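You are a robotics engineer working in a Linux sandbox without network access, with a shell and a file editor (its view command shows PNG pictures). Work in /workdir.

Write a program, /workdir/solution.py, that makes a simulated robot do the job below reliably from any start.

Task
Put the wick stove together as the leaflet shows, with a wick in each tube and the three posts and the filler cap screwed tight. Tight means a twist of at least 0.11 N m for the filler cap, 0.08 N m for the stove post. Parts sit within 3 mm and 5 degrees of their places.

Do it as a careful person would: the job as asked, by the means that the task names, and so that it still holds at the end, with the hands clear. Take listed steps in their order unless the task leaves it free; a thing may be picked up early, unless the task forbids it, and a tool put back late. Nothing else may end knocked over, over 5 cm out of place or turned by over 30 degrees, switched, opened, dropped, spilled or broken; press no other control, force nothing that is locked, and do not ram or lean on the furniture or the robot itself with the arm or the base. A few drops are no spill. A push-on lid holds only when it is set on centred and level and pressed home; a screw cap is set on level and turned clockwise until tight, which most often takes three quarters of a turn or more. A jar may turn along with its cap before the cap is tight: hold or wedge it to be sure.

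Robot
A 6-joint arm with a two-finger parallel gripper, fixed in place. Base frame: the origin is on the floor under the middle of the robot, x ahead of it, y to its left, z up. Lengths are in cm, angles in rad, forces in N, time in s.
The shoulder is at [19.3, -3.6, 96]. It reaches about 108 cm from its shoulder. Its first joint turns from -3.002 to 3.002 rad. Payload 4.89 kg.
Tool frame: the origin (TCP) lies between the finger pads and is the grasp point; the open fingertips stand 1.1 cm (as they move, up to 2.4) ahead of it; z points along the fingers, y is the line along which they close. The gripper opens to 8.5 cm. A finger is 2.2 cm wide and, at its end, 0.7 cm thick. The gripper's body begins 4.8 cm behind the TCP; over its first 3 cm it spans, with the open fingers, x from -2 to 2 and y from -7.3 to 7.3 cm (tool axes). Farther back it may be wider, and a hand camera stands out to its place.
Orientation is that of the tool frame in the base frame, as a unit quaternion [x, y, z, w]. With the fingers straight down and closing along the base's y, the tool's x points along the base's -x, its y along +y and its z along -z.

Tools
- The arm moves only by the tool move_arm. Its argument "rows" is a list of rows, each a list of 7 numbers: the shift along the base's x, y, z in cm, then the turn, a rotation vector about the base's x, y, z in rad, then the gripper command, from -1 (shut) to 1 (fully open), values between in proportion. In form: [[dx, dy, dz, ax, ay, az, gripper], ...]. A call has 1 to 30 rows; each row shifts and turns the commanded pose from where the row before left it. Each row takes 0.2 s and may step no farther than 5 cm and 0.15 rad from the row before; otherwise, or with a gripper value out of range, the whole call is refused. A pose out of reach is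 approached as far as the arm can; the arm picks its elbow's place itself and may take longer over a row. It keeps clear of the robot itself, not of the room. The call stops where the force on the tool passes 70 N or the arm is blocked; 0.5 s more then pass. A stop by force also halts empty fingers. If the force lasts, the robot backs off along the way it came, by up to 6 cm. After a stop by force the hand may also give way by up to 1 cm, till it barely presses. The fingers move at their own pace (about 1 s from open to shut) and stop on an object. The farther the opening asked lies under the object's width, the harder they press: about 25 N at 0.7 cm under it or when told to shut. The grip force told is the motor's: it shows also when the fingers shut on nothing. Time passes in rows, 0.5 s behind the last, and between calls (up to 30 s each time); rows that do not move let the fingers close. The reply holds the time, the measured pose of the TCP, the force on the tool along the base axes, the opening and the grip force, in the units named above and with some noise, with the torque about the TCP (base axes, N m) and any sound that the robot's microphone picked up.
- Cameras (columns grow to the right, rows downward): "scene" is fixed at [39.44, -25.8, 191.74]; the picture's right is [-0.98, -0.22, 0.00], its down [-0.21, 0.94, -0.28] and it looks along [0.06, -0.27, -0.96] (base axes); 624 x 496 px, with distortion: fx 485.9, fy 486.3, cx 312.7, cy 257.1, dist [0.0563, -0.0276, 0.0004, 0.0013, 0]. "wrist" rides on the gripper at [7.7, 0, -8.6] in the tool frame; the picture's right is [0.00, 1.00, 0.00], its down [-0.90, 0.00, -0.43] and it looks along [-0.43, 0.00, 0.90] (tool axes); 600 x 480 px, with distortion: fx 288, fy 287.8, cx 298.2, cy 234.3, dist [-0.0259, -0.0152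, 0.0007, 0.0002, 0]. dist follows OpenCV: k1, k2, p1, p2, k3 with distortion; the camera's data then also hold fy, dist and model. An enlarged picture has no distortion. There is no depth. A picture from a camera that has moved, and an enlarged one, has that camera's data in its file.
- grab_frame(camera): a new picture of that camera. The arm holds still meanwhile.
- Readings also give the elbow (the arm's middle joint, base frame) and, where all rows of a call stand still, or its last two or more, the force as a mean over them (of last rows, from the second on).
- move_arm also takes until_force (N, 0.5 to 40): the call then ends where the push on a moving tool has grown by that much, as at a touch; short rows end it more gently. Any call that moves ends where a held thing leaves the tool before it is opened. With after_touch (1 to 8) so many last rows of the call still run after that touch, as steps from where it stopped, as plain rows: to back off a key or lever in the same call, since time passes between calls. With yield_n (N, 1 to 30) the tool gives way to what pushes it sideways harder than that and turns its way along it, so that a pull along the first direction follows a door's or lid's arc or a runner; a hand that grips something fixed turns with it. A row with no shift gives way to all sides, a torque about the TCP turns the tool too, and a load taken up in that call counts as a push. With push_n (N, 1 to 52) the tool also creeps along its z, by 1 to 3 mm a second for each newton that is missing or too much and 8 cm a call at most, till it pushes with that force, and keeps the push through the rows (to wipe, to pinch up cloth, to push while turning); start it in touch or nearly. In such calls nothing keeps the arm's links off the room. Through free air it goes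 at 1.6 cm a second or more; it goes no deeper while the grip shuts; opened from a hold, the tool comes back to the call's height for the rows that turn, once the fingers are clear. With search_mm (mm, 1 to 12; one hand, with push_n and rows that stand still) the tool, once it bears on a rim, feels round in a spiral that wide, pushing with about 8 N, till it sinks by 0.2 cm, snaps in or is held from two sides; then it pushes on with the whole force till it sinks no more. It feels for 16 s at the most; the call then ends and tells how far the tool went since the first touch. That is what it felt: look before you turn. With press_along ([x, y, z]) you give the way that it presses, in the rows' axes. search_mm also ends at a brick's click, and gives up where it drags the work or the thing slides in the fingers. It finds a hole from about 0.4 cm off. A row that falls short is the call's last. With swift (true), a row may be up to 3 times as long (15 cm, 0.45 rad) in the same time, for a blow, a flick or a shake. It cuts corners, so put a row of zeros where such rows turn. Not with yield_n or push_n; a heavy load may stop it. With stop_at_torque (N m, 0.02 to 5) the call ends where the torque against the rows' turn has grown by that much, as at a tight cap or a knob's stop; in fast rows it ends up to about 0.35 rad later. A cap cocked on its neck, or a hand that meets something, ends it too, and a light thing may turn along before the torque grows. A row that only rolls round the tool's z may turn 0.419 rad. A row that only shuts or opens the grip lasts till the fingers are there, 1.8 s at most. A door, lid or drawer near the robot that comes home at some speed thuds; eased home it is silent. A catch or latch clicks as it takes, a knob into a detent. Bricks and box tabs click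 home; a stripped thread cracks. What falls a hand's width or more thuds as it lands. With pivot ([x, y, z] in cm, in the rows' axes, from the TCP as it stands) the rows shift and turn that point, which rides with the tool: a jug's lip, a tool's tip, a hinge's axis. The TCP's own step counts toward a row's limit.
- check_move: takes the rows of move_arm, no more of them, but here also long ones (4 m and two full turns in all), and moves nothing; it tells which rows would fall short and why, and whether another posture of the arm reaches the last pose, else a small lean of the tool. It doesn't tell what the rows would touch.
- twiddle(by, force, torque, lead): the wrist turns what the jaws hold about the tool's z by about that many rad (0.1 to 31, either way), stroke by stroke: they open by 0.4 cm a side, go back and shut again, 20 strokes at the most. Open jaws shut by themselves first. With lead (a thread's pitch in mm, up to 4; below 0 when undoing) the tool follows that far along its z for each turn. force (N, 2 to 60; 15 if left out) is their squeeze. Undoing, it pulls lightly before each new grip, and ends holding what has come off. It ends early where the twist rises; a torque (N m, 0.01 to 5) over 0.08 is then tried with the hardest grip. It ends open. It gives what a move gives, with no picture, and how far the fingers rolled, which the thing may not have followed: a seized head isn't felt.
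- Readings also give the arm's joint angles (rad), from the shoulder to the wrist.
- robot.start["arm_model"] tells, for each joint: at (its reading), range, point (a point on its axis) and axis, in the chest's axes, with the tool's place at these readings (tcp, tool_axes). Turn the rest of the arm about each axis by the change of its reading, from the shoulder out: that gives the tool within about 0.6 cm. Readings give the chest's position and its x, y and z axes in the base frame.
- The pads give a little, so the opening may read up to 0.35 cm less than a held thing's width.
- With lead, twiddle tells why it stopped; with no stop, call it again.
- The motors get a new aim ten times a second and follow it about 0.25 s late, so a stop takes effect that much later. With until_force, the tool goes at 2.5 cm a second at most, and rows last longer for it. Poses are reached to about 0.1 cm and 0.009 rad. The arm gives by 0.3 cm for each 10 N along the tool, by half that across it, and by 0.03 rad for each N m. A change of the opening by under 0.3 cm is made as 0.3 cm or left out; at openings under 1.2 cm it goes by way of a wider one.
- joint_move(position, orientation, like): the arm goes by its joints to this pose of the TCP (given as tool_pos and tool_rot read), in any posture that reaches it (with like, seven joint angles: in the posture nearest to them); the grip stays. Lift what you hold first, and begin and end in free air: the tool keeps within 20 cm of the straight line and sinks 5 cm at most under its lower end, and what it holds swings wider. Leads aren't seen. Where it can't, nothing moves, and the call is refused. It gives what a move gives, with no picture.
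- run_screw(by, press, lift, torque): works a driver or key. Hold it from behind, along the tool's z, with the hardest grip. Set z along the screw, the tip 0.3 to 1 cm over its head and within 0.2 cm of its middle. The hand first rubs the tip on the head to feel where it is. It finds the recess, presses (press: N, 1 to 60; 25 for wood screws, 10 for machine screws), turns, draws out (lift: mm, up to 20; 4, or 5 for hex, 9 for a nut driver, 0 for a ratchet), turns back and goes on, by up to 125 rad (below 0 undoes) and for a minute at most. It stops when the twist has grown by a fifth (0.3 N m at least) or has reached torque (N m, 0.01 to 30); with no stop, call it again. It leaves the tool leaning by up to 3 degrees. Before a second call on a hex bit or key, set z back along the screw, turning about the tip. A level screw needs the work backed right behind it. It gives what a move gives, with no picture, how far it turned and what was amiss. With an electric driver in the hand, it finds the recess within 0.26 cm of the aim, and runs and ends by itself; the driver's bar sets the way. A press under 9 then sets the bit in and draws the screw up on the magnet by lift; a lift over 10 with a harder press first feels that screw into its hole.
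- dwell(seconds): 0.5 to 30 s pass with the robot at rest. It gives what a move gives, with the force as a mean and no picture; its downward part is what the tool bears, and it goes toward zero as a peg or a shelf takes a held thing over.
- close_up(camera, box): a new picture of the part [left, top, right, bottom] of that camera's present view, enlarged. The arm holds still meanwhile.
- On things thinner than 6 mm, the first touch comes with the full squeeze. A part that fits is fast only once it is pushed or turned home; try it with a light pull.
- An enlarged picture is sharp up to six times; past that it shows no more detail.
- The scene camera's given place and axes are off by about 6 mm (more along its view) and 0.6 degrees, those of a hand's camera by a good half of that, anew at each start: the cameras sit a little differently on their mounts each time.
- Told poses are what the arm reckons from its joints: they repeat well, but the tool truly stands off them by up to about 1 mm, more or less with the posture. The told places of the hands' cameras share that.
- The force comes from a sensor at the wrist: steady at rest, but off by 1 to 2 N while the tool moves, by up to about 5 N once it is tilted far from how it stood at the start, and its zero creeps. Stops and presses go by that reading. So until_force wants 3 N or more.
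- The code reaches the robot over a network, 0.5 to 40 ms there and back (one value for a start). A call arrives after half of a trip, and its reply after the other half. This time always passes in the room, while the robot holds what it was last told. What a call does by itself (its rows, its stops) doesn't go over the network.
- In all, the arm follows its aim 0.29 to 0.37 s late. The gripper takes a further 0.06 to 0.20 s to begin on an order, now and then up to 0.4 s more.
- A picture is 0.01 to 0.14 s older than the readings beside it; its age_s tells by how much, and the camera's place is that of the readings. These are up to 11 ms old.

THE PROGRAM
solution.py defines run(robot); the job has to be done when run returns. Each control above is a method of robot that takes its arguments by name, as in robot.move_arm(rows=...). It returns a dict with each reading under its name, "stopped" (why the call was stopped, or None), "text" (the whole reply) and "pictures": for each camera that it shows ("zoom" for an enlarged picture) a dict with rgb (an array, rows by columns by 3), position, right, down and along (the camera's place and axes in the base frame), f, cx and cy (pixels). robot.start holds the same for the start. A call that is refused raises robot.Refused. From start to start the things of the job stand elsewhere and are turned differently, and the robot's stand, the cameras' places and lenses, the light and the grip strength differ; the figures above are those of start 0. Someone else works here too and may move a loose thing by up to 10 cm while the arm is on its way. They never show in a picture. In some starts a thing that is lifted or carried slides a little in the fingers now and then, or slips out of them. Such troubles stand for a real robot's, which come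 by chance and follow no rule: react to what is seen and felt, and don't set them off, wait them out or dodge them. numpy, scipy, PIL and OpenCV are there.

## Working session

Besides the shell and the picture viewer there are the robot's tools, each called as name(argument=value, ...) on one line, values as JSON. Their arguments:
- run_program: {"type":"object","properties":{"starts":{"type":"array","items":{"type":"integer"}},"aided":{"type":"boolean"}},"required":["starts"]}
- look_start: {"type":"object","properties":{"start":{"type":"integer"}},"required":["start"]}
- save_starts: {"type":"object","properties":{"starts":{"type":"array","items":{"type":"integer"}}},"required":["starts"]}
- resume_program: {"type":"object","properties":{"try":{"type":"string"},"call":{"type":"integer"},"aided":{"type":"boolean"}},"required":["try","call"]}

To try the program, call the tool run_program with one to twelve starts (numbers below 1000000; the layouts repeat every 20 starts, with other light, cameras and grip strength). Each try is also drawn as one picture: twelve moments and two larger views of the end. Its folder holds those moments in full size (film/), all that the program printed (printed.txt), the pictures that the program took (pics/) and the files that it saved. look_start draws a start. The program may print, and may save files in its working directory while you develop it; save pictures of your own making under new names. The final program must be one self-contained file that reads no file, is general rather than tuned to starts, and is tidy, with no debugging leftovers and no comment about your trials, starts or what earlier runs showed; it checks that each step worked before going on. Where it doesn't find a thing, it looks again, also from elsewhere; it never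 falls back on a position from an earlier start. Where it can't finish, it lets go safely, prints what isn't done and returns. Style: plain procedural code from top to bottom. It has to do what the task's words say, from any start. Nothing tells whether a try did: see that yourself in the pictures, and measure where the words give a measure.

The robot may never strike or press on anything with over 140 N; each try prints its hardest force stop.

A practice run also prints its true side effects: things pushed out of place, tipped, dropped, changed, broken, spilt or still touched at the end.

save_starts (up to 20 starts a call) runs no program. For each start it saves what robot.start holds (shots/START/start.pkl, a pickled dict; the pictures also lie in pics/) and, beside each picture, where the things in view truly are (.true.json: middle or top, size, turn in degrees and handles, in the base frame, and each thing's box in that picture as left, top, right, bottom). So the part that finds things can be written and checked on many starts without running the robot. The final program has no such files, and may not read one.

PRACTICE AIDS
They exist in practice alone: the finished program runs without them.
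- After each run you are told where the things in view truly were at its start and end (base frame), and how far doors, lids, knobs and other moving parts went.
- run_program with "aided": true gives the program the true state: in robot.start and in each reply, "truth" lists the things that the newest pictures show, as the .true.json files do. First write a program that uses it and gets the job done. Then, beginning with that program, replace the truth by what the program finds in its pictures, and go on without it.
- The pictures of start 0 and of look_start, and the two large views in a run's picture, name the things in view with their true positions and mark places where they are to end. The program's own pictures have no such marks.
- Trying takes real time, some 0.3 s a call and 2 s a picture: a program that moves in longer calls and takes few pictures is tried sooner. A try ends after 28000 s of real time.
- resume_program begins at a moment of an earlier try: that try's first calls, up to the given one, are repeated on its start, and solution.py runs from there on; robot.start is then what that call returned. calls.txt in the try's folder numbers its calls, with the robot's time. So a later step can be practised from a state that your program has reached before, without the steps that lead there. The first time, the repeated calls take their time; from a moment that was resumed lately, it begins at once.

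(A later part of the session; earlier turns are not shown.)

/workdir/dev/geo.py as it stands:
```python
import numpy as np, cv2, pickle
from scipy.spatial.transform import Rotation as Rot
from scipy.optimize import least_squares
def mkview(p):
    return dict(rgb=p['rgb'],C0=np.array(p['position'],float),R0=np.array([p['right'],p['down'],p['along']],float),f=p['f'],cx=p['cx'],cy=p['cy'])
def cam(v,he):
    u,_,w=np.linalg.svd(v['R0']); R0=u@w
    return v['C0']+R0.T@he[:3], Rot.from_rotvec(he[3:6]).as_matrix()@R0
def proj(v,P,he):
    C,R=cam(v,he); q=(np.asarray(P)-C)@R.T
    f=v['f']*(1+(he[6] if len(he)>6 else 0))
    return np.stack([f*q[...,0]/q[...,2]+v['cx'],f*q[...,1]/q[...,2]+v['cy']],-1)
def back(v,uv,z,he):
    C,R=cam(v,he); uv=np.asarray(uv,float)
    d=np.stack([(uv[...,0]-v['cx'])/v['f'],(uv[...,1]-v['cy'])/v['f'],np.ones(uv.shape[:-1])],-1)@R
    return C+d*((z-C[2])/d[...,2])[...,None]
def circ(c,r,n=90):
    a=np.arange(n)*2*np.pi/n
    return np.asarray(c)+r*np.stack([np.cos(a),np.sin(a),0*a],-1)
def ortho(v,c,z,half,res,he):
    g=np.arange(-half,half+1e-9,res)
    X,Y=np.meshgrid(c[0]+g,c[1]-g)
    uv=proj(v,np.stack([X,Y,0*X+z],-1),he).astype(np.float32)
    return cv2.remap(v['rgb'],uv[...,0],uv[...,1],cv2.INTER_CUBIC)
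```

run_program(starts=[2,7,14], aided=true)

```text
start 2: the program ran to its end; ended at 80 s after 84 calls; force stops 0; side effects: none; picture: runs/006_start2/film.png
truly, at the start (base frame, cm): stove tank middle [57.3, -50.7, 77.6], turned -141.0 degrees; burner plate middle [78.7, -43.6, 74.4], turned -142.0 degrees; stiff wick middle [67.2, -20.4, 76.3], turned -133.0 degrees; stiff wick middle [64.7, -23.0, 76.3], turned -133.0 degrees; stiff wick middle [62.3, -25.6, 76.3], turned -133.0 degrees; stiff wick middle [59.8, -28.3, 76.3], turned -133.0 degrees; stiff wick middle [70.0, -23.0, 76.3], turned -133.0 degrees; stiff wick middle [67.5, -25.6, 76.3], turned -133.0 degrees; stiff wick middle [65.0, -28.2, 76.3], turned -133.0 degrees; stiff wick middle [62.6, -30.9, 76.3], turned -133.0 degrees; narrow chimney middle [80.5, -10.7, 76.5], turned -70.0 degrees; middle chimney middle [47.4, -66.0, 77.4], turned -132.0 degrees; green jacket middle [43.2, -79.6, 78.3], turned 44.0 degrees; flame spreader middle [25.0, -78.7, 74.5], turned -124.0 degrees; pan ring middle [88.7, -27.9, 74.2], turned -115.0 degrees; filler cap middle [36.9, -44.4, 73.8], turned -64.0 degrees
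truly, at the end (base frame, cm): stove tank middle [57.3, -50.7, 77.6], turned -141.0 degrees; burner plate middle [78.7, -43.6, 74.4], turned -142.0 degrees; stiff wick middle [67.2, -20.4, 76.3], turned -133.0 degrees; stiff wick middle [64.7, -23.0, 76.3], turned -133.0 degrees; stiff wick middle [62.3, -25.6, 76.3], turned -133.0 degrees; stiff wick middle [59.8, -28.3, 76.3], turned -133.0 degrees; stiff wick middle [70.0, -23.0, 76.3], turned -133.0 degrees; stiff wick middle [67.5, -25.6, 76.3], turned -133.0 degrees; stiff wick middle [65.0, -28.2, 76.3], turned -133.0 degrees; stiff wick middle [62.6, -30.9, 76.3], turned -133.0 degrees; narrow chimney middle [80.5, -10.7, 76.5], turned -70.0 degrees; middle chimney middle [47.4, -66.0, 77.4], turned -132.0 degrees; green jacket middle [43.2, -79.6, 78.3], turned 44.0 degrees; flame spreader middle [25.0, -78.7, 74.5], turned -124.0 degrees; pan ring middle [88.7, -27.9, 74.2], turned -115.0 degrees; filler cap middle [36.9, -44.4, 73.8], turned -64.0 degrees
None [-0.5, 0.0, -0.3] [0.0, -0.06, -0.02]
goto 11 err [0.05 0.02 0.13] [-0.0006 -0.0028 -0.0011] 48.4 None [-0.4, -0.2, 0.3] [0.04, -0.05, -0.01]
goto 1 err [0.06 0.02 0.14] [ 0.      0.     -0.0028] 49.2 None [-0.3, -0.6, 0.5] [0.08, -0.04, 0.0]
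goto 4 err [0.03 0.07 0.18] [-0.0028  0.0006 -0.0028] 50.6 None [0.0, -0.6, 0.3] [0.11, 0.0, 0.0]
goto 1 err [0.02 0.02 0.17] [ 0.      0.     -0.0028] 51.4 None [-0.7, -0.6, 0.0] [0.1, -0.1, 0.0]
goto 8 err [ 0.06 -0.06  0.14] [-0.0045 -0.0001  0.0022] 53.6 None [0.0, 0.1, 0.7] [-0.01, 0.0, 0.0]
goto 1 err [ 0.07 -0.04  0.14] [-0.0035 -0.0027 -0.0005] 54.4 None [-0.5, -0.3, 0.3] [0.04, -0.06, 0.0]
goto 4 err [ 0.08 -0.03  0.18] [-0.0035 -0.0027 -0.0005] 56.0 None [-0.3, -0.7, 0.4] [0.12, -0.03, 0.0]
goto 1 err [ 0.09 -0.03  0.17] [-0.0045 -0.0001 -0.0005] 56.8 None [-0.6, -0.7, -0.3] [0.11, -0.07, 0.0]
goto 3 err [0.06 0.03 0.18] [-0.0045 -0.0001 -0.0005] 58.0 None [-0.5, -0.5, -0.2] [0.07, -0.09, 0.0]
goto 1 err [0.04 0.01 0.19] [-0.0035 -0.0027 -0.0005] 58.8 None [-0.4, -0.9, 0.4] [0.12, -0.06, 0.0]
goto 4 err [ 0.05 -0.03  0.16] [ 0.0018 -0.0009  0.0022] 60.3 None [-0.7, -0.2, 0.3] [0.03, -0.09, -0.01]
goto 1 err [ 0.06 -0.02  0.16] [0.     0.     0.0022] 61.1 None [-0.3, -0.2, 0.5] [0.02, -0.04, 0.0]
goto 4 err [ 0.09 -0.01  0.2 ] [-0.0028 -0.0021  0.0011] 62.5 None [1.6, -1.1, 1.1] [0.1, 0.16, 0.02]
goto 1 err [ 0.03 -0.05  0.15] [-0.0002 -0.0011  0.0009] 63.3 None [1.3, -0.8, 0.7] [0.06, 0.13, 0.02]
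goto 7 err [0.04 0.04 0.19] [-0.0015 -0.0043  0.0029] 65.3 None [-2.1, 0.7, 0.4] [-0.07, -0.24, 0.06]
goto 1 err [0.07 0.01 0.18] [-0.0013 -0.0038  0.0037] 66.1 None [-2.0, 0.9, 0.1] [-0.1, -0.25, 0.06]
goto 11 err [0.09 0.05 0.18] [-0.0018  0.0001  0.0047] 68.9 None [1.9, -1.1, 0.9] [0.15, 0.16, -0.1]
goto 1 err [0.09 0.06 0.18] [-0.0024 -0.0019  0.0009] 69.7 None [1.6, -1.2, 1.1] [0.17, 0.13, -0.11]
goto 7 err [ 0.13 -0.02  0.16] [ 0.0004 -0.0027  0.0003] 71.8 None [-3.6, 0.9, -1.6] [-0.09, -0.51, -0.17]
goto 1 err [ 0.14 -0.01  0.17] [ 0.0015 -0.0005  0.0028] 72.5 None [-3.1, 1.0, -1.3] [-0.1, -0.44, -0.16]
goto 18 err [0.07 0.06 0.2 ] [ 0.003  -0.0001  0.0016] 76.8 None [-1.8, 0.6, -1.1] [-0.02, -0.24, -0.16]
goto 1 err [0.07 0.04 0.22] [ 0.0013 -0.0011  0.0012] 77.5 None [-2.2, 0.4, -1.2] [0.01, -0.29, -0.18]
goto 7 err [0.09 0.01 0.27] [ 0.0006 -0.0007  0.0004] 79.6 None [1.2, -0.7, 2.1] [0.22, 0.03, -0.1]
goto 1 err [0.08 0.   0.26] [ 0.0006 -0.0007  0.0004] 80.4 None [1.0, -0.9, 2.0] [0.24, 0.02, -0.1]

start 7: the program ran to its end; ended at 80 s after 84 calls; force stops 0; side effects: none; picture: runs/006_start7/film.png
truly, at the start (base frame, cm): stove tank middle [59.9, -54.4, 77.6], turned -137.0 degrees; burner plate middle [80.8, -46.0, 74.4], turned -125.0 degrees; stiff wick middle [71.0, -22.9, 76.3], turned -137.0 degrees; stiff wick middle [68.3, -25.3, 76.3], turned -137.0 degrees; stiff wick middle [65.7, -27.8, 76.3], turned -137.0 degrees; stiff wick middle [63.1, -30.2, 76.3], turned -137.0 degrees; stiff wick middle [73.6, -25.7, 76.3], turned -137.0 degrees; stiff wick middle [70.9, -28.1, 76.3], turned -137.0 degrees; stiff wick middle [68.3, -30.6, 76.3], turned -137.0 degrees; stiff wick middle [65.6, -33.0, 76.3], turned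 -137.0 degrees; narrow chimney middle [79.7, -13.4, 76.5], turned 50.0 degrees; middle chimney middle [49.8, -72.5, 77.4], turned -107.0 degrees; green jacket middle [36.0, -82.8, 78.3], turned -50.0 degrees; flame spreader middle [22.3, -76.3, 74.5], turned 117.0 degrees; pan ring middle [94.6, -28.0, 74.2], turned -28.0 degrees; filler cap middle [70.5, -71.8, 73.8], turned -58.0 degrees
truly, at the end (base frame, cm): stove tank middle [59.9, -54.4, 77.6], turned -137.0 degrees; burner plate middle [80.8, -46.0, 74.4], turned -125.0 degrees; stiff wick middle [71.0, -22.9, 76.3], turned -137.0 degrees; stiff wick middle [68.3, -25.3, 76.3], turned -137.0 degrees; stiff wick middle [65.7, -27.8, 76.3], turned -137.0 degrees; stiff wick middle [63.1, -30.2, 76.3], turned -137.0 degrees; stiff wick middle [73.6, -25.7, 76.3], turned -137.0 degrees; stiff wick middle [70.9, -28.1, 76.3], turned -137.0 degrees; stiff wick middle [68.3, -30.6, 76.3], turned -137.0 degrees; stiff wick middle [65.6, -33.0, 76.3], turned -137.0 degrees; narrow chimney middle [79.7, -13.4, 76.5], turned 50.0 degrees; middle chimney middle [49.8, -72.5, 77.4], turned -107.0 degrees; green jacket middle [36.0, -82.8, 78.3], turned -50.0 degrees; flame spreader middle [22.3, -76.3, 74.5], turned 117.0 degrees; pan ring middle [94.6, -28.0, 74.2], turned -28.0 degrees; filler cap middle [70.5, -71.8, 73.8], turned -58.0 degrees
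 None [0.1, 0.3, -0.4] [-0.04, 0.03, 0.0]
goto 11 err [0.02 0.04 0.2 ] [ 0.0022 -0.0034 -0.0028] 48.0 None [0.8, 0.5, 0.3] [-0.06, 0.11, -0.01]
goto 1 err [0.02 0.03 0.22] [ 0.0028 -0.0006 -0.0072] 48.8 None [0.3, 0.3, 0.5] [-0.03, 0.04, 0.0]
goto 4 err [-0.04  0.04  0.24] [ 0.0028 -0.0006 -0.0055] 50.4 None [0.3, -0.2, -0.2] [0.03, 0.04, 0.0]
goto 1 err [-0.04  0.03  0.23] [ 0.0028 -0.0006 -0.0072] 51.1 None [0.0, -0.4, -0.3] [0.06, 0.0, -0.01]
goto 8 err [0.01 0.02 0.27] [0.0017 0.0036 0.0022] 53.3 None [0.2, 0.6, 0.0] [-0.09, 0.03, 0.01]
goto 1 err [-0.01  0.03  0.26] [ 0.0017  0.0036 -0.0005] 54.1 None [0.2, 0.4, -0.1] [-0.05, 0.02, 0.0]
goto 4 err [0.03 0.01 0.2 ] [ 0.0018 -0.0009 -0.0023] 55.7 None [0.5, -0.2, 0.3] [0.04, 0.07, 0.0]
goto 1 err [0.07 0.02 0.2 ] [ 0.0009  0.0018 -0.0023] 56.5 None [0.3, 0.1, 0.3] [-0.01, 0.04, 0.01]
goto 3 err [0.05 0.04 0.23] [-0.0001  0.0045 -0.0023] 57.6 None [-0.1, 0.1, 0.0] [-0.01, -0.02, -0.01]
goto 1 err [0.06 0.05 0.23] [ 0.0009  0.0018 -0.0023] 58.4 None [-0.4, -0.2, 0.0] [0.03, -0.05, 0.0]
goto 4 err [-0.01  0.02  0.26] [ 0.0045  0.0001 -0.0023] 59.8 None [-0.4, 0.3, 0.1] [-0.05, -0.04, 0.0]
goto 1 err [0.01 0.04 0.21] [ 0.0009  0.0018 -0.0023] 60.6 None [-0.2, 0.3, 0.0] [-0.03, -0.03, 0.0]
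goto 4 err [-0.57 -0.14  0.68] [-0.0493 -0.0405 -0.0021] 62.1 None [1.1, 0.6, -0.1] [-0.08, 0.15, 0.03]
goto 1 err [-0.59 -0.19  0.64] [-0.0493 -0.0405 -0.0021] 62.9 None [0.5, 0.6, -0.5] [-0.08, 0.09, 0.01]
goto 7 err [-0.61 -0.11  0.67] [-0.0485 -0.0414  0.0003] 65.1 None [0.0, 0.2, 1.6] [0.14, 0.05, 0.03]
goto 1 err [-0.59 -0.15  0.65] [-0.0477 -0.0397  0.0001] 65.9 None [-0.1, 0.2, 1.4] [0.12, 0.04, 0.03]
goto 11 err [-0.62 -0.06  0.68] [ 0.0206 -0.0627 -0.0021] 68.7 None [0.3, -0.1, -0.3] [0.02, 0.03, -0.06]
goto 1 err [-0.63 -0.07  0.67] [ 0.0198 -0.0629 -0.006 ] 69.5 None [0.1, 0.1, -0.5] [-0.04, 0.02, -0.04]
goto 7 err [-0.6  -0.14  0.62] [ 0.0174 -0.057  -0.0012] 71.5 None [-0.2, 0.1, 0.8] [0.01, 0.09, 0.06]
goto 1 err [-0.57 -0.12  0.6 ] [ 0.0198 -0.0567 -0.0027] 72.2 None [0.0, 0.3, 1.3] [0.0, 0.13, 0.05]
goto 18 err [-0.58 -0.13  0.7 ] [-0.0541  0.0359 -0.0033] 76.4 None [-0.2, 0.4, 0.0] [-0.04, 0.01, 0.01]
goto 1 err [-0.59 -0.14  0.72] [-0.0545  0.0357 -0.0016] 77.2 None [0.0, 0.1, -0.2] [0.0, 0.03, 0.02]
goto 7 err [-0.62 -0.07  0.76] [-0.0507  0.0291 -0.0024] 79.2 None [0.7, 0.3, 0.3] [0.0, 0.03, -0.05]
goto 1 err [-0.63 -0.08  0.73] [-0.0487  0.0297 -0.0038] 80.0 None [0.1, -0.3, 0.1] [0.05, -0.03, -0.05]

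start 14: the program ran to its end; ended at 81 s after 84 calls; force stops 0; side effects: none; picture: runs/006_start14/film.png
truly, at the start (base frame, cm): stove tank middle [40.6, -49.6, 77.6], turned -138.0 degrees; burner plate middle [61.6, -40.2, 74.4], turned 60.0 degrees; stiff wick middle [49.3, -21.8, 76.3], turned -133.0 degrees; stiff wick middle [46.8, -24.4, 76.3], turned -133.0 degrees; stiff wick middle [44.4, -27.1, 76.3], turned -133.0 degrees; stiff wick middle [41.9, -29.7, 76.3], turned -133.0 degrees; stiff wick middle [52.1, -24.4, 76.3], turned -133.0 degrees; stiff wick middle [49.6, -27.0, 76.3], turned -133.0 degrees; stiff wick middle [47.2, -29.7, 76.3], turned -133.0 degrees; stiff wick middle [44.7, -32.3, 76.3], turned -133.0 degrees; narrow chimney middle [62.2, -12.2, 76.5], turned -29.0 degrees; middle chimney middle [29.0, -68.1, 77.4], turned -107.0 degrees; green jacket middle [40.4, -78.5, 78.3], turned 29.0 degrees; flame spreader middle [5.0, -73.3, 74.5], turned -33.0 degrees; pan ring middle [74.6, -22.5, 74.2], turned -40.0 degrees; filler cap middle [11.9, -56.7, 73.8], turned 47.0 degrees
truly, at the end (base frame, cm): stove tank middle [40.6, -49.6, 77.6], turned -138.0 degrees; burner plate middle [61.6, -40.2, 74.4], turned 60.0 degrees; narrow chimney middle [62.2, -12.2, 76.5], turned -29.0 degrees; middle chimney middle [29.0, -68.1, 77.4], turned -107.0 degrees; green jacket middle [40.4, -78.5, 78.3], turned 29.0 degrees; flame spreader middle [5.0, -73.3, 74.5], turned -33.0 degrees; pan ring middle [74.6, -22.5, 74.2], turned -40.0 degrees; filler cap middle [11.9, -56.7, 73.8], turned 47.0 degrees; stove post middle [21.9, -54.6, 80.9], turned -134.0 degrees; stove post middle [18.5, -58.2,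 80.9], turned -134.0 degrees; stove post middle [15.0, -61.8, 80.9], turned -134.0 degrees; wick block middle [47.0, -27.0, 74.3], turned -133.0 degrees; post block middle [18.5, -58.2, 74.4], turned -134.0 degrees; leaflet middle [74.9, -64.5, 86.3], turned -143.0 degrees
3  0.0005] 44.9 None [-0.8, -0.8, -0.2] [0.11, -0.12, 0.0]
goto 11 err [0.05 0.03 0.08] [ 0.0044  0.0005 -0.0028] 47.7 None [-0.9, 0.3, 0.5] [-0.05, -0.13, 0.0]
goto 1 err [0.05 0.03 0.09] [ 0.0044  0.0005 -0.0028] 48.6 None [-0.5, 0.7, 0.8] [-0.1, -0.07, 0.0]
goto 4 err [0.01 0.1  0.16] [-0.0017 -0.0011 -0.0028] 50.0 None [-0.7, -0.4, -0.1] [0.05, -0.1, -0.02]
goto 1 err [0.01 0.1  0.16] [-0.0017 -0.0011 -0.0028] 50.8 None [-0.5, -0.4, 0.0] [0.05, -0.07, -0.02]
goto 8 err [0.03 0.02 0.19] [0.0035 0.0027 0.0004] 53.1 None [-0.4, -0.2, 0.5] [0.03, -0.05, -0.01]
goto 1 err [0.02 0.02 0.19] [ 0.0035  0.0027 -0.0023] 53.9 None [-0.5, -0.2, 0.6] [0.02, -0.06, 0.0]
goto 4 err [-0.05  0.06  0.15] [ 0.0009 -0.0027 -0.0005] 55.4 None [0.2, -0.7, 1.3] [0.1, 0.05, -0.01]
goto 1 err [0.   0.04 0.15] [ 0.0018 -0.0009 -0.0005] 56.2 None [-0.2, -0.5, 1.0] [0.07, -0.02, 0.0]
goto 3 err [0.09 0.09 0.16] [ 0.0009  0.0018 -0.0005] 57.5 None [-0.8, -0.2, 0.3] [0.02, -0.13, -0.02]
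goto 1 err [0.06 0.04 0.16] [ 0.0018 -0.0009 -0.0005] 58.3 None [-0.9, -0.8, 0.1] [0.1, -0.13, -0.02]
goto 4 err [0.09 0.02 0.15] [ 0.0027  0.0009 -0.0023] 59.9 None [0.3, 0.3, 0.2] [-0.04, 0.06, -0.01]
goto 1 err [0.1  0.06 0.17] [ 0.0018 -0.0009 -0.0023] 60.7 None [0.3, 0.4, 0.2] [-0.06, 0.05, 0.0]
goto 4 err [0.12 0.06 0.17] [-0.0026  0.0048 -0.0023] 62.3 None [0.5, -0.4, 0.4] [0.04, 0.02, 0.0]
goto 1 err [0.11 0.03 0.18] [-0.0017  0.0022 -0.0028] 63.1 None [0.6, -0.1, 0.2] [0.01, 0.03, 0.02]
goto 7 err [0.03 0.11 0.2 ] [ 0.001  -0.0012 -0.001 ] 65.2 None [-1.0, -0.3, 0.0] [0.04, -0.09, 0.03]
goto 1 err [0.03 0.06 0.19] [ 0.0036 -0.0003 -0.0008] 66.0 None [-1.1, -0.1, 0.0] [0.0, -0.11, 0.04]
goto 11 err [0.06 0.1  0.14] [-0.0023  0.002  -0.0054] 68.9 None [-0.5, 0.5, -0.5] [-0.08, -0.04, 0.0]
goto 1 err [0.06 0.1  0.13] [-0.0026  0.004  -0.0055] 69.7 None [-0.7, 0.6, -0.5] [-0.08, -0.07, 0.01]
goto 7 err [0.06 0.13 0.18] [-0.0038 -0.0013 -0.0006] 71.8 None [-0.6, 0.3, 0.9] [-0.07, -0.01, -0.04]
goto 1 err [0.08 0.15 0.17] [-0.0029  0.0027  0.002 ] 72.6 None [-0.3, 0.7, 0.8] [-0.11, 0.01, -0.05]
goto 18 err [0.04 0.11 0.24] [ 0.001  -0.0013  0.0029] 76.8 None [-0.6, -0.1, 1.0] [-0.05, -0.07, -0.03]
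goto 1 err [0.03 0.1  0.25] [ 0.0002 -0.004   0.0023] 77.7 None [-0.7, -0.1, 1.2] [-0.06, -0.09, -0.04]
goto 7 err [0.09 0.09 0.23] [ 0.0006 -0.0007  0.0004] 79.7 None [-0.5, 0.3, 0.1] [-0.04, -0.05, 0.02]
goto 1 err [0.08 0.07 0.24] [0.0027 0.0005 0.0016] 80.5 None [-0.7, 0.3, 0.1] [-0.03, -0.07, 0.03]
```

```bash
cd /workdir/dev; head -22 ../runs/006_start2/printed.txt | cut -c1-110; cat > t2.py <<'E'
from geo import *
import sys
np.set_printoptions(suppress=True,precision=4,linewidth=200)
def tubes(v,c0,a0):
    im=cv2.GaussianBlur(v['rgb'].astype(np.float32),(0,0),0.8); red=im[...,0].copy()
    he=np.zeros(6)
    # ortho match
    o=ortho(v,c0,82.2,5.5,0.025,he).astype(np.float32)
    t=np.zeros((61,61),np.float32); rr=np.hypot(*np.mgrid[-30:31,-30:31])*0.025
    t[(rr>0.42)&(rr<0.55)]=1; t/=t.sum(); d=(rr<0.35)*1.; t-=(d/d.sum()).astype(np.float32)
    m=cv2.filter2D(o[...,0]-0.5*o[...,2],-1,t)
    out=[]
    for k in range(8):
        a=a0+k*np.pi/4; i,j=int((5.5-3.7*np.sin(a))/0.025),int((5.5+3.7*np.cos(a))/0.025)
        w=m[i-30:i+31,j-30:j+31]; di,dj=np.unravel_index(w.argmax(),w.shape)
        p=np.array([c0[0]-5.5+(j+dj-30)*0.025,c0[1]+5.5-(i+di-30)*0.025,82.2])
        for it in range(3):
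            an=np.arange(48)*2*np.pi/48; r=np.arange(0.3,0.7,0.005); u=np.stack([np.cos(an),np.sin(an),0*an],-1)
            uv=proj(v,p+u[:,None]*r[None,:,None],he).astype(np.float32)
            pr=cv2.remap(red,uv[...,0],uv[...,1],cv2.INTER_CUBIC)
            g=cv2.GaussianBlur(np.gradient(pr,axis=1),(9,1),2)
            A=np.c_[u[:,:2],np.ones(48)]
            s=least_squares(lambda x:A@x-r[g.argmax(1)],[0,0,.4],loss='cauchy',f_scale=0.01).x
            s2=least_squares(lambda x:A@x-r[g.argmin(1)],[0,0,.56],loss='cauchy',f_scale=0.01).x
            p[:2]+=(s[:2]+s2[:2])/2
        out.append(proj(v,p,he))
    return np.array(out)
Rc=np.array([[0,1,0],[-0.9026,0,-0.4305],[-0.4305,0,0.9026]])
for st,c0,yw in ((2,[57.3,-50.7],-141),(7,[59.9,-54.4],-137),(14,[40.6,-49.6],-138)):
    log=pickle.load(open(f'../runs/006_start{st}/log.pkl','rb'))
    V=[mkview(l[3]) for l in log]; a0=np.radians(yw+22.5)
    obs=[tubes(v,c0,a0) for v in V]
    def res(x,sel,fixr):
        he=x[:6]; a=x[9]+np.arange(8)*np.pi/4
        P=x[6:9]+Rot.from_rotvec([x[11],x[12],0]).apply(x[10]*np.stack([np.cos(a),np.sin(a),0*a],-1))
        return np.r_[np.concatenate([(proj(V[i],P,he)-obs[i]).ravel() for i in sel]),x[:3]/3,(x[10]-3.7)*fixr]
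    print('start',st,c0)
    for sel in (range(25),range(19)):
        s=least_squares(res,np.r_[np.zeros(6),c0,82.2,a0,3.7,0,0],args=(sel,0),loss='soft_l1')
        print(s.x,np.degrees(s.x[9]-a0).round(2),s.fun[:-4].std().round(2))
        if len(sel)>20: print(s.fun[:-4].reshape(-1,8,2).mean(1).round(1).tolist()); he=s.x[:6]; pickle.dump(s.x,open(f'cal{st}.pkl','wb'))
    A=[];b=[];w=[]
    for l in log:
        z=l[3]; R=(Rc.T@np.array([z['right'],z['down'],z['along']])).T; Rq=Rot.from_quat(l[2]).as_matrix()
        A.append(np.c_[R,np.eye(3)]); b.append(z['position']-l[1]); w.append(np.r_[Rot.from_matrix(R@Rq.T).as_rotvec(),Rot.from_matrix(R@l[5].T).as_rotvec()])
    x=np.linalg.lstsq(np.vstack(A),np.concatenate(b),rcond=None)[0]
    print('mount,bias',x,(np.vstack(A)@x-np.concatenate(b)).std(),'rot',np.mean(w[:19],0),np.std(w[:19],0))
E
python3 t2.py
```

```text
goto 2 err [0.03 0.05 0.03] [0. 0. 0.] 1.0 None [-0.7, -0.4, 0.0] [0.07, -0.1, -0.01]
goto 8 err [-0.03  0.    0.04] [ 0.0045  0.0001 -0.0005] 4.0 None [-0.6, -0.3, -0.3] [0.05, -0.08, 0.01]
goto 1 err [0.07 0.01 0.02] [ 0.0045  0.0001 -0.0005] 5.7 None [-0.7, -0.5, -0.1] [0.08, -0.08, 0.0]
goto 1 err [0.07 0.01 0.03] [ 0.0045  0.0001 -0.0005] 6.5 None [-0.8, -0.3, 0.0] [0.04, -0.1, 0.0]
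goto 1 err [0.07 0.01 0.03] [ 0.0045  0.0001 -0.0005] 7.3 None [-0.4, -0.3, 0.1] [0.04, -0.04, 0.0]
goto 1 err [0.02 0.01 0.03] [ 0.0045  0.0001 -0.0005] 8.1 None [-0.8, -0.3, 0.0] [0.04, -0.09, 0.0]
goto 1 err [0.07 0.03 0.02] [ 0.0045  0.0001 -0.0005] 8.9 None [-0.7, -0.3, 0.4] [0.04, -0.1, 0.0]
goto 1 err [ 0.08 -0.02  0.03] [ 0.0045  0.0001 -0.0005] 9.7 None [-0.4, -0.2, 0.2] [0.02, -0.05, 0.0]
goto 1 err [ 0.08 -0.07  0.03] [ 0.0045  0.0001 -0.0005] 10.5 None [-0.6, -0.2, 0.0] [0.01, -0.09, 0.0]
goto 1 err [ 0.08 -0.07 -0.02] [ 0.0045  0.0001 -0.0005] 11.2 None [-0.5, -0.1, 0.0] [0.0, -0.06, -0.01]
goto 1 err [ 0.08 -0.07 -0.07] [ 0.0045  0.0001 -0.0005] 12.0 None [-0.5, -0.4, 0.2] [0.05, -0.06, 0.0]
goto 1 err [0.08 0.02 0.03] [0.0045 0.0001 0.0022] 12.8 None [-0.3, -0.8, -0.2] [0.1, -0.03, 0.0]
goto 1 err [0.07 0.04 0.02] [ 0.0045  0.0001 -0.0005] 13.6 None [0.0, -0.3, 0.4] [0.04, 0.02, -0.01]
goto 4 err [ 0.05 -0.01 -0.02] [ 0.0018 -0.0009 -0.0005] 15.1 None [0.3, -0.7, -0.1] [0.1, 0.03, -0.01]
goto 1 err [ 0.05 -0.02 -0.  ] [-0.0009 -0.0018 -0.0005] 15.9 None [0.1, -1.0, -0.3] [0.15, 0.02, -0.01]
goto 11 err [ 0.16 -0.04  0.03] [-0.0012  0.0038 -0.0033] 18.7 None [-0.3, -0.7, 0.1] [0.09, -0.05, 0.01]
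goto 1 err [ 0.16 -0.03  0.05] [-0.0031  0.0032 -0.0052] 19.5 None [-0.3, -0.4, 0.2] [0.05, -0.05, 0.01]
goto 4 err [ 0.12 -0.07  0.09] [ 0.0025 -0.0013  0.003 ] 20.9 None [0.1, -0.5, -0.5] [0.08, 0.02, 0.0]
goto 1 err [ 0.14 -0.06  0.05] [ 0.0025 -0.0013  0.003 ] 21.7 None [0.2, -0.3, -0.3] [0.06, 0.03, -0.01]
goto 8 err [ 0.16 -0.01  0.08] [ 0.004   0.0045 -0.0019] 24.0 None [-0.2, -0.2, 0.2] [0.03, -0.03, 0.01]
goto 1 err [ 0.13 -0.02  0.1 ] [ 0.0026  0.003  -0.0047] 24.8 None [-0.1, -0.2, 0.5] [0.03, -0.01, 0.01]
goto 4 err [ 0.09 -0.07  0.11] [0.0013 0.0015 0.0024] 26.2 None [-0.6, -0.3, -0.7] [0.04, -0.09, -0.01]
start 2 [57.3, -50.7]
[  0.074    0.1364   0.0479   0.0003   0.0005  -0.0016  57.2828 -50.8402  82.0675  -2.0682   3.7052  -0.0007   0.0022] 0.0 0.68
[[-0.0, -0.0], [0.5, -0.1], [0.8, 1.4], [0.4, -0.6], [-0.5, 0.9], [0.4, -0.4], [-0.5, -0.0], [-0.7, -0.4], [0.9, 0.8], [-1.4, 0.4], [-0.8, -1.0], [1.3, 0.4], [0.3, -1.4], [-0.2, 0.7], [0.1, -0.4], [-0.4, -0.6], [0.3, -0.3], [0.3, 0.1], [0.0, 1.4], [-0.1, -0.6], [-1.0, 0.2], [-0.5, 0.2], [0.9, 0.1], [0.8, 0.3], [-1.1, -0.4]]
[  0.0775  -0.0072   0.351    0.0003   0.0006  -0.0017  57.2805 -50.8394  81.7334  -2.0683   3.7048  -0.0006   0.0022] -0.0 0.7
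mount,bias [ 7.6767  0.0057 -8.6045  0.0604  0.0036 -0.1527] 0.01612391299801323 rot [-0.0002  0.0027  0.0009  0.0006  0.0028  0.0008] [0.0006 0.0008 0.0006 0.0023 0.0019 0.0026]
start 7 [59.9, -54.4]
[ -0.016   -0.0139   0.4209   0.0009   0.0027  -0.0073  59.828  -54.3567  82.0404  -2.0036   3.6946  -0.0017   0.0003] -0.3 0.7
[[0.1, 1.0], [-1.8, 0.8], [0.6, 0.1], [-0.0, -0.4], [0.4, -0.7], [-0.6, -0.3], [0.7, 1.4], [-0.1, -0.1], [0.3, 0.5], [1.5, -0.7], [-0.4, -0.6], [1.0, -0.1], [-0.3, 0.3], [0.6, -0.1], [-0.7, -1.2], [0.1, -0.9], [-0.3, 0.0], [0.0, 0.4], [-0.8, -0.1], [0.5, -0.8], [0.3, 0.4], [0.4, 1.3], [-1.0, -0.5], [-0.9, 0.4], [0.0, 0.5]]
[ -0.0145  -0.3271   1.0695   0.0009   0.0028  -0.0073  59.8268 -54.3553  81.3204  -2.0035   3.6952  -0.0011  -0.0001] -0.29 0.69
mount,bias [ 7.6892  0.0061 -8.611  -0.0728  0.008  -0.1512] 0.016393344676298296 rot [-0.0017 -0.0008  0.0005  0.0003  0.0009 -0.0007] [0.0009 0.0007 0.0008 0.0017 0.0022 0.0025]
start 14 [40.6, -49.6]
[ -0.0399   0.4111   0.0526   0.0011   0.0034  -0.0061  40.5531 -49.6854  82.1059  -2.0111   3.7024  -0.0008  -0.0013] 0.27 2.74
[[-0.3, -0.2], [0.4, 0.4], [0.1, -0.5], [-1.0, -0.4], [-0.2, 0.4], [0.9, 0.7], [0.1, -0.0], [-0.6, 0.0], [0.6, 1.4], [0.5, -0.2], [-0.6, -0.2], [-0.5, 0.0], [-0.4, -0.3], [0.1, 0.4], [0.1, 1.3], [-0.5, -0.3], [0.6, -0.5], [0.1, -0.9], [0.1, 0.4], [-0.1, -0.5], [-0.8, -0.3], [0.7, -0.1], [-8.5, -7.3], [0.3, 0.2], [0.7, 0.0]]
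[ -0.0435   0.6188  -0.3809   0.0011   0.0033  -0.0061  40.5527 -49.6865  82.5839  -2.0112   3.7018  -0.0017  -0.0005] 0.27 0.53
mount,bias [ 7.687   0.0059 -8.6053 -0.0371 -0.0539 -0.1077] 0.015938164864589332 rot [-0.0007 -0.0001  0.0003  0.0004  0.0007  0.0001] [0.0007 0.0007 0.0007 0.0024 0.0017 0.0022]
```

```bash
cd /workdir/dev
cat > t3.py <<'E'
from geo import *
from scipy.optimize import minimize
from scipy import ndimage as ni
np.set_printoptions(suppress=True,precision=3,linewidth=200)
x=pickle.load(open('cal2.pkl','rb')); he=x[:6]; ZT=x[8]-9.2
log=pickle.load(open('../runs/005_start2/log.pkl','rb'))
def views(name,log=log):
    V=[mkview(l[3]) for l in log if l[0]==name]
    for v in V:
        im=np.log(cv2.GaussianBlur(v['rgb'].astype(np.float32),(0,0),0.9)+15)
        gx=cv2.Sobel(im,-1,1,0)/8; gy=cv2.Sobel(im,-1,0,1)/8
        a,b,c=(gx*gx).sum(2),(gx*gy).sum(2),(gy*gy).sum(2); t=a+c
        k=1/(t+1e-9)*np.sqrt(t)/(np.sqrt(t)+0.06)
        v['F']=np.dstack([(a-c)*k,2*b*k])
    return V
def score(V,c,r,z,n=120,agg=np.mean):
    s=[]
    for v in V:
        uv=proj(v,circ([c[0],c[1],z+ZT],r,n),he); t=np.roll(uv,1,0)-np.roll(uv,-1,0); th=np.arctan2(t[:,0],-t[:,1])
        f=[ni.map_coordinates(v['F'][...,k],uv[:,::-1].T,order=1) for k in (0,1)]
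        s.append(np.mean(f[0]*np.cos(2*th)+f[1]*np.sin(2*th)))
    return agg(s)
def fit(V,c,r,z,rng=0.2):
    best=max(((score(V,np.add(c,[dx,dy]),r,z),dx,dy) for dx in np.arange(-rng,rng+.01,.04) for dy in np.arange(-rng,rng+.01,.04)))
    x0=np.array([c[0]+best[1],c[1]+best[2],r,z])
    s=minimize(lambda x:-score(V,x[:2],x[2],x[3]),x0,method='Nelder-Mead',options=dict(initial_simplex=np.vstack([x0,x0+np.eye(4)*.04]),xatol=2e-3,fatol=1e-4))
    return s.x,-s.fun
def peaks(V,c,rs,zs,thr=0.13):
    S=np.array([[score(V,c,r,z,72) for r in rs] for z in zs])
    m=(S==ni.maximum_filter(S,(7,5)))&(S>thr)
    return sorted([(round(float(rs[j]),2),round(float(zs[i]),2),round(float(S[i,j]),2)) for i,j in zip(*np.nonzero(m))])
if __name__=='__main__':
  for name,c,r,z,rr,zz in (('plate',[78.7,-43.7],6.05,.9,(1,6.2),(0,3)),('ring',[88.7,-28],9.6,.4,(5.8,9.9),(0,1)),('narrow',[80.5,-10.8],2.7,7,(2.5,3),(6.5,7.5)),('middle',[47.4,-66.1],4.5,8.8,(4.3,4.8),(8.3,9.3)),('jacket',[43.2,-79.7],5.65,10.6,(5.4,6),(10,11)),('spreader',[25,-78.8],3.2,.7,(.6,3.4),(0,3.2)),('cap',[36.9,-44.5],1.45,1.5,(1.2,1.7),(0,1.8))):
    V=views(name); x,s=fit(V,c,r,z); print(name,x,round(s,2))
    print('   ',peaks(V,x[:2],np.arange(*rr,.025),np.arange(*zz,.05)))
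    if name in('plate','ring'):
        cv2.imwrite(f'../view/o_{name}.png',ortho(V[0],x[:2],ZT+.4,r+.5,(r+.5)/400,he)[...,::-1].astype(int).__mul__(2).clip(0,255).astype(np.uint8))
E
python3 t3.py
```

```text
plate [ 78.719 -43.625   6.076   0.629] 0.56
    [(1.07, 2.5, 0.36), (1.17, 0.85, 0.25), (1.17, 1.25, 0.21), (1.25, 2.15, 0.18), (1.47, 1.65, 0.15), (1.82, 2.45, 0.15), (2.37, 1.25, 0.39), (2.42, 0.85, 0.42), (2.65, 0.6, 0.52), (3.3, 2.9, 0.22), (3.37, 2.75, 0.22), (3.47, 2.95, 0.2), (3.55, 2.85, 0.2), (3.65, 2.95, 0.17), (3.7, 2.6, 0.18), (3.75, 2.2, 0.19), (3.82, 2.65, 0.16), (3.9, 2.3, 0.18), (4.02, 2.95, 0.16), (4.2, 2.15, 0.16), (4.25, 1.4, 0.27), (4.37, 2.8, 0.19), (4.4, 2.4, 0.17), (4.5, 2.25, 0.17), (4.57, 2.9, 0.26), (4.62, 2.1, 0.18), (4.67, 0.7, 0.5), (4.7, 2.0, 0.19), (4.72, 0.95, 0.44), (4.77, 0.5, 0.57), (4.82, 1.8, 0.18), (4.87, 0.3, 0.52), (4.87, 1.0, 0.36), (4.92, 0.6, 0.46), (4.92, 1.7, 0.19), (4.92, 2.4, 0.29), (4.97, 1.95, 0.25), (5.05, 2.2, 0.32), (5.1, 1.75, 0.28), (5.2, 2.85, 0.2), (5.27, 1.9, 0.35), (5.3, 1.45, 0.24), (5.3, 2.55, 0.24), (5.35, 1.75, 0.34), (5.37, 2.4, 0.25), (5.37, 2.9, 0.22), (5.42, 2.0, 0.26), (5.55, 0.0, 0.13), (5.77, 0.75, 0.43), (5.8, 1.05, 0.55), (5.87, 0.55, 0.49), (5.97, 0.0, 0.43), (6.02, 0.3, 0.45), (6.07, 0.65, 0.56), (6.15, 0.15, 0.35), (6.17, 1.8, 0.15)]
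ring [ 88.815 -28.038   9.76    0.317] 0.72
    [(6.43, 0.3, 0.52), (6.6, 0.0, 0.66), (6.65, 0.35, 0.57), (9.75, 0.35, 0.71)]
narrow [ 80.52  -10.809   2.694   6.96 ] 0.64
    [(2.7, 6.95, 0.63), (2.77, 6.75, 0.55)]
middle [ 47.343 -66.13    4.498   8.803] 0.67
    [(4.5, 8.8, 0.67), (4.6, 8.55, 0.69)]
jacket [ 43.216 -79.77    5.647  10.585] 0.7
    [(5.65, 10.55, 0.69)]
spreader [ 24.949 -78.812   3.218   0.95 ] 0.63
    [(0.62, 0.6, 0.14), (0.85, 2.75, 0.56), (0.93, 1.4, 0.29), (1.18, 2.05, 0.19), (2.63, 2.1, 0.13), (3.23, 0.95, 0.63)]
cap [ 36.907 -44.411   1.48    1.318] 0.67
    [(1.47, 1.3, 0.66), (1.55, 0.0, 0.37)]
```

```bash
cd /workdir/dev
python3 - <<'E'
import json,numpy as np,cv2
names=['stove tank','burner plate','narrow chimney','middle chimney','green jacket','flame spreader','pan ring','filler cap']
allT=[]
for s in range(20):
    T=json.load(open(f'../shots/{s}/pics/000_scene.true.json'))['things']+json.load(open(f'../shots/{s}/pics/000_wrist.true.json'))['things']
    D={t['name']:t for t in T}
    allT.append(T)
    print(s,[ (round(np.hypot(D[n]['centre'][0]-6,D[n]['centre'][1])),round(np.degrees(np.arctan2(D[n]['centre'][1],D[n]['centre'][0]-6)))) for n in names],D['stove tank']['yaw'],[(n,D[n]['centre'],D[n]['size']) for n in D if n not in names+['stiff wick','stove post']])
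E
```

```text
0 [(73, -57), (72, -41), (64, -24), (78, -71), (100, -76), (85, -89), (82, -28), (97, -60)] -133.0 []
1 [(75, -46), (82, -31), (74, -14), (83, -59), (104, -51), (79, -75), (92, -19), (63, -63)] -136.0 []
2 [(72, -45), (85, -31), (75, -8), (78, -58), (88, -65), (81, -76), (87, -19), (54, -55)] -141.0 []
3 [(68, -54), (78, -37), (64, -22), (94, -57), (86, -81), (77, -89), (83, -24), (77, -68)] -141.0 []
4 [(75, -48), (82, -34), (74, -19), (83, -61), (96, -72), (79, -77), (91, -22), (62, -63)] -133.0 []
5 [(73, -52), (81, -38), (66, -17), (77, -66), (93, -66), (80, -82), (82, -23), (76, -89)] -134.0 []
6 [(72, -54), (75, -38), (62, -20), (77, -69), (88, -80), (91, -56), (83, -25), (65, -80)] -128.0 []
7 [(77, -45), (88, -32), (75, -10), (85, -59), (88, -70), (78, -78), (93, -18), (97, -48)] -137.0 []
8 [(70, -48), (81, -34), (70, -12), (83, -64), (97, -71), (75, -81), (86, -20), (63, -76)] -138.0 []
9 [(79, -48), (88, -32), (76, -19), (83, -63), (99, -70), (86, -76), (94, -21), (68, -66)] -132.0 []
10 [(72, -50), (77, -34), (69, -13), (95, -61), (91, -78), (76, -84), (86, -21), (84, -60)] -128.0 []
11 [(74, -48), (78, -33), (66, -16), (79, -62), (99, -68), (84, -77), (86, -20), (58, -40)] -139.0 []
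12 [(75, -42), (89, -27), (74, -8), (85, -54), (102, -56), (79, -75), (93, -14), (70, -77)] -134.0 []
13 [(63, -45), (74, -28), (66, -4), (66, -63), (83, -65), (73, -85), (79, -13), (47, -59)] -129.0 []
14 [(60, -55), (69, -36), (58, -12), (72, -71), (86, -66), (73, -91), (72, -18), (57, -84)] -138.0 []
15 [(75, -53), (81, -38), (70, -23), (93, -66), (104, -76), (85, -86), (88, -25), (59, -51)] -143.0 []
16 [(72, -49), (79, -34), (66, -14), (75, -62), (90, -69), (86, -81), (82, -19), (61, -75)] -136.0 []
17 [(70, -55), (76, -36), (61, -20), (92, -60), (98, -76), (82, -83), (84, -21), (56, -30)] -132.0 []
18 [(78, -48), (93, -34), (72, -20), (91, -64), (99, -74), (85, -83), (92, -20), (69, -67)] -132.0 []
19 [(68, -43), (72, -25), (70, -7), (71, -62), (89, -65), (66, -78), (85, -14), (52, -64)] -117.0 []
```

```bash
cd /workdir/dev
cat > p1_arm.py <<'E'
"""Assembles the wick stove in the order of its leaflet.

Lengths are in cm, angles in rad. A pose is a pair (position, rotation matrix).
"""
from types import SimpleNamespace

import cv2
import numpy as np
from scipy.spatial.transform import Rotation

# ---------------------------------------------------------------- poses

UP = np.array([0.0, 0.0, 1.0])
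FINGERS_DOWN = np.diag([-1.0, 1.0, -1.0])


def turn(vector):
    return Rotation.from_rotvec(vector).as_matrix()


def turn_between(start, end):
    return Rotation.from_matrix(end @ start.T).as_rotvec()


def spin(angle):
    return turn(angle * UP)


def ray(angle):
    return np.array([np.cos(angle), np.sin(angle), 0.0])


def wrap(angle, period=2 * np.pi):
    return (angle + period / 2) % period - period / 2


def bearing(vector):
    return np.arctan2(vector[1], vector[0])


def flat_distance(a, b):
    return np.linalg.norm((np.asarray(a) - np.asarray(b))[..., :2], axis=-1)


def chain(a, b):
    return a[0] + a[1] @ b[0], a[1] @ b[1]


def invert(pose):
    return -pose[1].T @ pose[0], pose[1].T


def carry(pose, points):
    return pose[0] + np.asarray(points) @ pose[1].T


def shifted(pose, shift):
    return pose[0] + shift, pose[1]


def tilt_of(pose):
    return np.arccos(np.clip(pose[1][2, 2], -1, 1))


def hand_turn(heading, lean=0.0):
    """Fingers down, camera facing along heading; lean swings the fingers that way."""
    return spin(heading) @ FINGERS_DOWN @ turn([0.0, -lean, 0.0])


def heading_of(rotation):
    return bearing(rotation[:, 1]) - np.pi / 2


# ---------------------------------------------------------------- the arm

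FULL_OPENING = 8.5
BASE_AXIS = np.array([6.0, 0.0, 96.0])
SIDE_OFFSET = 13.4
ARM_LENGTH = 81.7
WRIST_LINK, HAND_LENGTH = 10.0, 24.2
ROLL_RANGE = 2.9

arm = SimpleNamespace(robot=None, reply=None, pose=None, grip=1.0, bias=np.zeros(3),
                      mount=None, mount_fix=np.zeros(6))


class Trouble(Exception):
    """A step did not work out."""


def tip_length(opening):
    """How far the fingertips stand ahead of the TCP."""
    return 5.7 * np.sqrt(1 - (opening / 11.4 - 0.103) ** 2) - 3.27


def arm_heading(position):
    """The hand's heading at which the last joint is in the middle of its range."""
    out = position - BASE_AXIS
    return bearing(out) - np.arcsin(SIDE_OFFSET / max(np.hypot(*out[:2]), 20.0))


def roll_of(pose):
    return wrap(heading_of(pose[1]) - arm_heading(pose[0]))


def wrist_points(pose):
    """Where the two outer wrist joints lie for this pose of the TCP."""
    outer = pose[0] - HAND_LENGTH * pose[1][:, 2]
    side = ray(arm_heading(outer) + np.pi / 2)
    link = np.cross(pose[1][:, 2], side)
    inner = outer - WRIST_LINK * link / np.linalg.norm(link)
    return outer, inner, side


def reachable(pose, spare=1.0):
    _, inner, side = wrist_points(pose)
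    stretch = np.linalg.norm(inner - SIDE_OFFSET * side - BASE_AXIS)
    return 25 < stretch < ARM_LENGTH - spare and abs(roll_of(pose)) < ROLL_RANGE


def take_reply(reply):
    arm.reply = reply
    arm.pose = (np.array(reply["tool_pos"]) + arm.bias,
                Rotation.from_quat(reply["tool_rot"]).as_matrix())
    return reply


def send(rows, **options):
    """Runs the rows; tells why they were stopped, if they were."""
    rows = [[float(x) for x in row] for row in rows]
    for first in range(0, len(rows), 30):
        if take_reply(arm.robot.move_arm(rows=rows[first:first + 30], **options))["stopped"]:
            break
    return arm.reply["stopped"]


def rows_through(poses, step):
    """Rows from the present pose through the given ones, turning the way the wrist can."""
    rows, last = [], arm.pose
    for goal in poses:
        first = last
        headings = [arm_heading(p[0]) + roll_of(p) for p in (first, goal)]
        leans = [spin(-h) @ p[1] for h, p in zip(headings, (first, goal))]
        swing = turn_between(*leans)
        angle = np.hypot(headings[1] - headings[0], np.linalg.norm(swing))
        count = int(max(np.linalg.norm(goal[0] - first[0]) / step, angle / 0.14)) + 1
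        for part in np.arange(1, count + 1) / count:
            pose = (first[0] + part * (goal[0] - first[0]),
                    spin(headings[0] + part * (headings[1] - headings[0]))
                    @ turn(part * swing) @ leans[0])
            rows.append([*(pose[0] - last[0]), *turn_between(last[1], pose[1]), arm.grip])
            last = pose
    return rows


def move(*poses, step=4.5, **options):
    return send(rows_through(poses, step), **options)


def settle(pose):
    """Trims away what is left between the hand and a pose that it has just gone to."""
    for _ in range(3):
        if (np.linalg.norm(pose[0] - arm.pose[0]) < 0.06
                and np.linalg.norm(turn_between(arm.pose[1], pose[1])) < 0.007):
            break
        move(pose)


def set_opening(opening):
    arm.grip = float(np.clip(2 * opening / FULL_OPENING - 1, -1, 1))
    send([[0, 0, 0, 0, 0, 0, arm.grip]])
    return arm.reply["width"]


def wrench():
    """Force and torque on the tool at rest."""
    take_reply(arm.robot.dwell(seconds=0.5))
    return np.array(arm.reply["ft_force"]), np.array(arm.reply["wrist_torque"])


E
cat > probe1.py <<'E'
import pickle
def run(robot):
    arm.robot=robot; take_reply(robot.start)
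    T={t['name']:t for t in robot.start['truth']}
    sc=robot.start['pictures']['scene']; log=[]; out=open('log.txt','w')
    def L(*a): print(*a,file=out,flush=True)
    def show(name,P,rad):
        q=np.array([sc['right'],sc['down'],sc['along']])@(P-sc['position']); u,v=sc['cx']+sc['f']*q[0]/q[2],sc['cy']+sc['f']*q[1]/q[2]; h=sc['f']*rad/q[2]
        r=robot.close_up(camera='scene',box=[u-1.25*h,v-h,u+1.25*h,v+h]); log.append((name,arm.pose,r['pictures']['zoom'],arm.reply['width']))
    hi=lambda p:(np.r_[p[0][:2],106],p[1])
    move(hi(arm.pose))
    C=lambda n:np.array(T[n]['centre'])
    wy=np.radians(-133)
    ry=np.radians(-115)
    jobs=[('cap',C('filler cap'),73.25,3.0,-1.0,2.2,1.8),('plate',C('burner plate'),74.1,2.5,-.6,6.5,3),('spreader',C('flame spreader'),74.3,1.8,-0.4,4,3),
      ('wick',np.array([59.8,-28.3,0]),77.6,.7,wy+np.pi/2,3.5,3.5),('post',np.array([34.3,-57.3,0]),84,1.5,-.8,9,5),('narrow',C('narrow chimney'),77,5.7,-.3,5,4)]
    for t in robot.start['truth']: 
        if 'post' in t['name']: L(t)
    for name,c,ztip,w,hd,rad,ahead in jobs:
        if name=='post':
            ps=[t for t in arm.reply['truth'] if t['name']=='stove post']; L(ps)
            if not ps: continue
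            c=np.array(ps[0]['centre'])
        g=(np.r_[c[:2],ztip+tip_length(w)],hand_turn(hd))
        set_opening(min(w+2,8.5))
        move(hi(g),shifted(g,4*UP)); settle(shifted(g,4*UP))
        log.append((name+' pre',arm.pose,robot.grab_frame(camera='wrist')['pictures']['wrist'],arm.reply['width']))
        L(name,move(g,step=1,until_force=8)); f0=wrench()
        L('width',set_opening(0),arm.reply['finger_force'],wrench()[0]-f0[0])
        L(move(shifted(g,5*UP),step=1)); f=wrench(); L('weight',f[0]-f0[0],f[1]-f0[1],arm.reply['width'])
        log.append((name+' held',arm.pose,robot.grab_frame(camera='wrist')['pictures']['wrist'],arm.reply['width']))
        P=np.array([74,-5,116.])
        move(hi(g),(P,hand_turn(0)))
        for hd2,ln,fix in ((0.55,1.45,0),(1.35,1.6,0)):
            L(move((P,hand_turn(hd2,ln))),arm.pose[0],arm.reply['joint angles'])
            show(name,P+ahead*arm.pose[1][:,2],rad)
        move((P,hand_turn(0)),hi(g),shifted(g,4*UP)); settle(shifted(g,4*UP))
        L(move(shifted(g,-.2*UP),step=.3,until_force=6),arm.pose[0]-g[0])
        set_opening(min(w+2,8.5)); move(hi(g))
        robot.grab_frame(camera='scene'); robot.grab_frame(camera='wrist'); wrench()
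    pickle.dump(log,open('log.pkl','wb'))
E
cat p1_arm.py probe1.py > ../solution.py; python3 - <<'E'
exec(open('p1_arm.py').read())
print([round(tip_length(w),2) for w in (0,1,3,5.7,8.5)])
p=(np.array([6.27,-49.93,107.3]),hand_turn(0)); print(wrist_points(p),arm_heading(p[0]),roll_of(p))
E
```

```text
[np.float64(2.4), np.float64(2.43), np.float64(2.36), np.float64(1.96), np.float64(1.1)]
(array([  6.27, -49.93, 131.5 ]), array([  8.90158759, -40.28247458, 131.5       ]), array([ 0.96475254, -0.26315876,  0.        ])) -1.8370912392688625 1.8370912392688625
```

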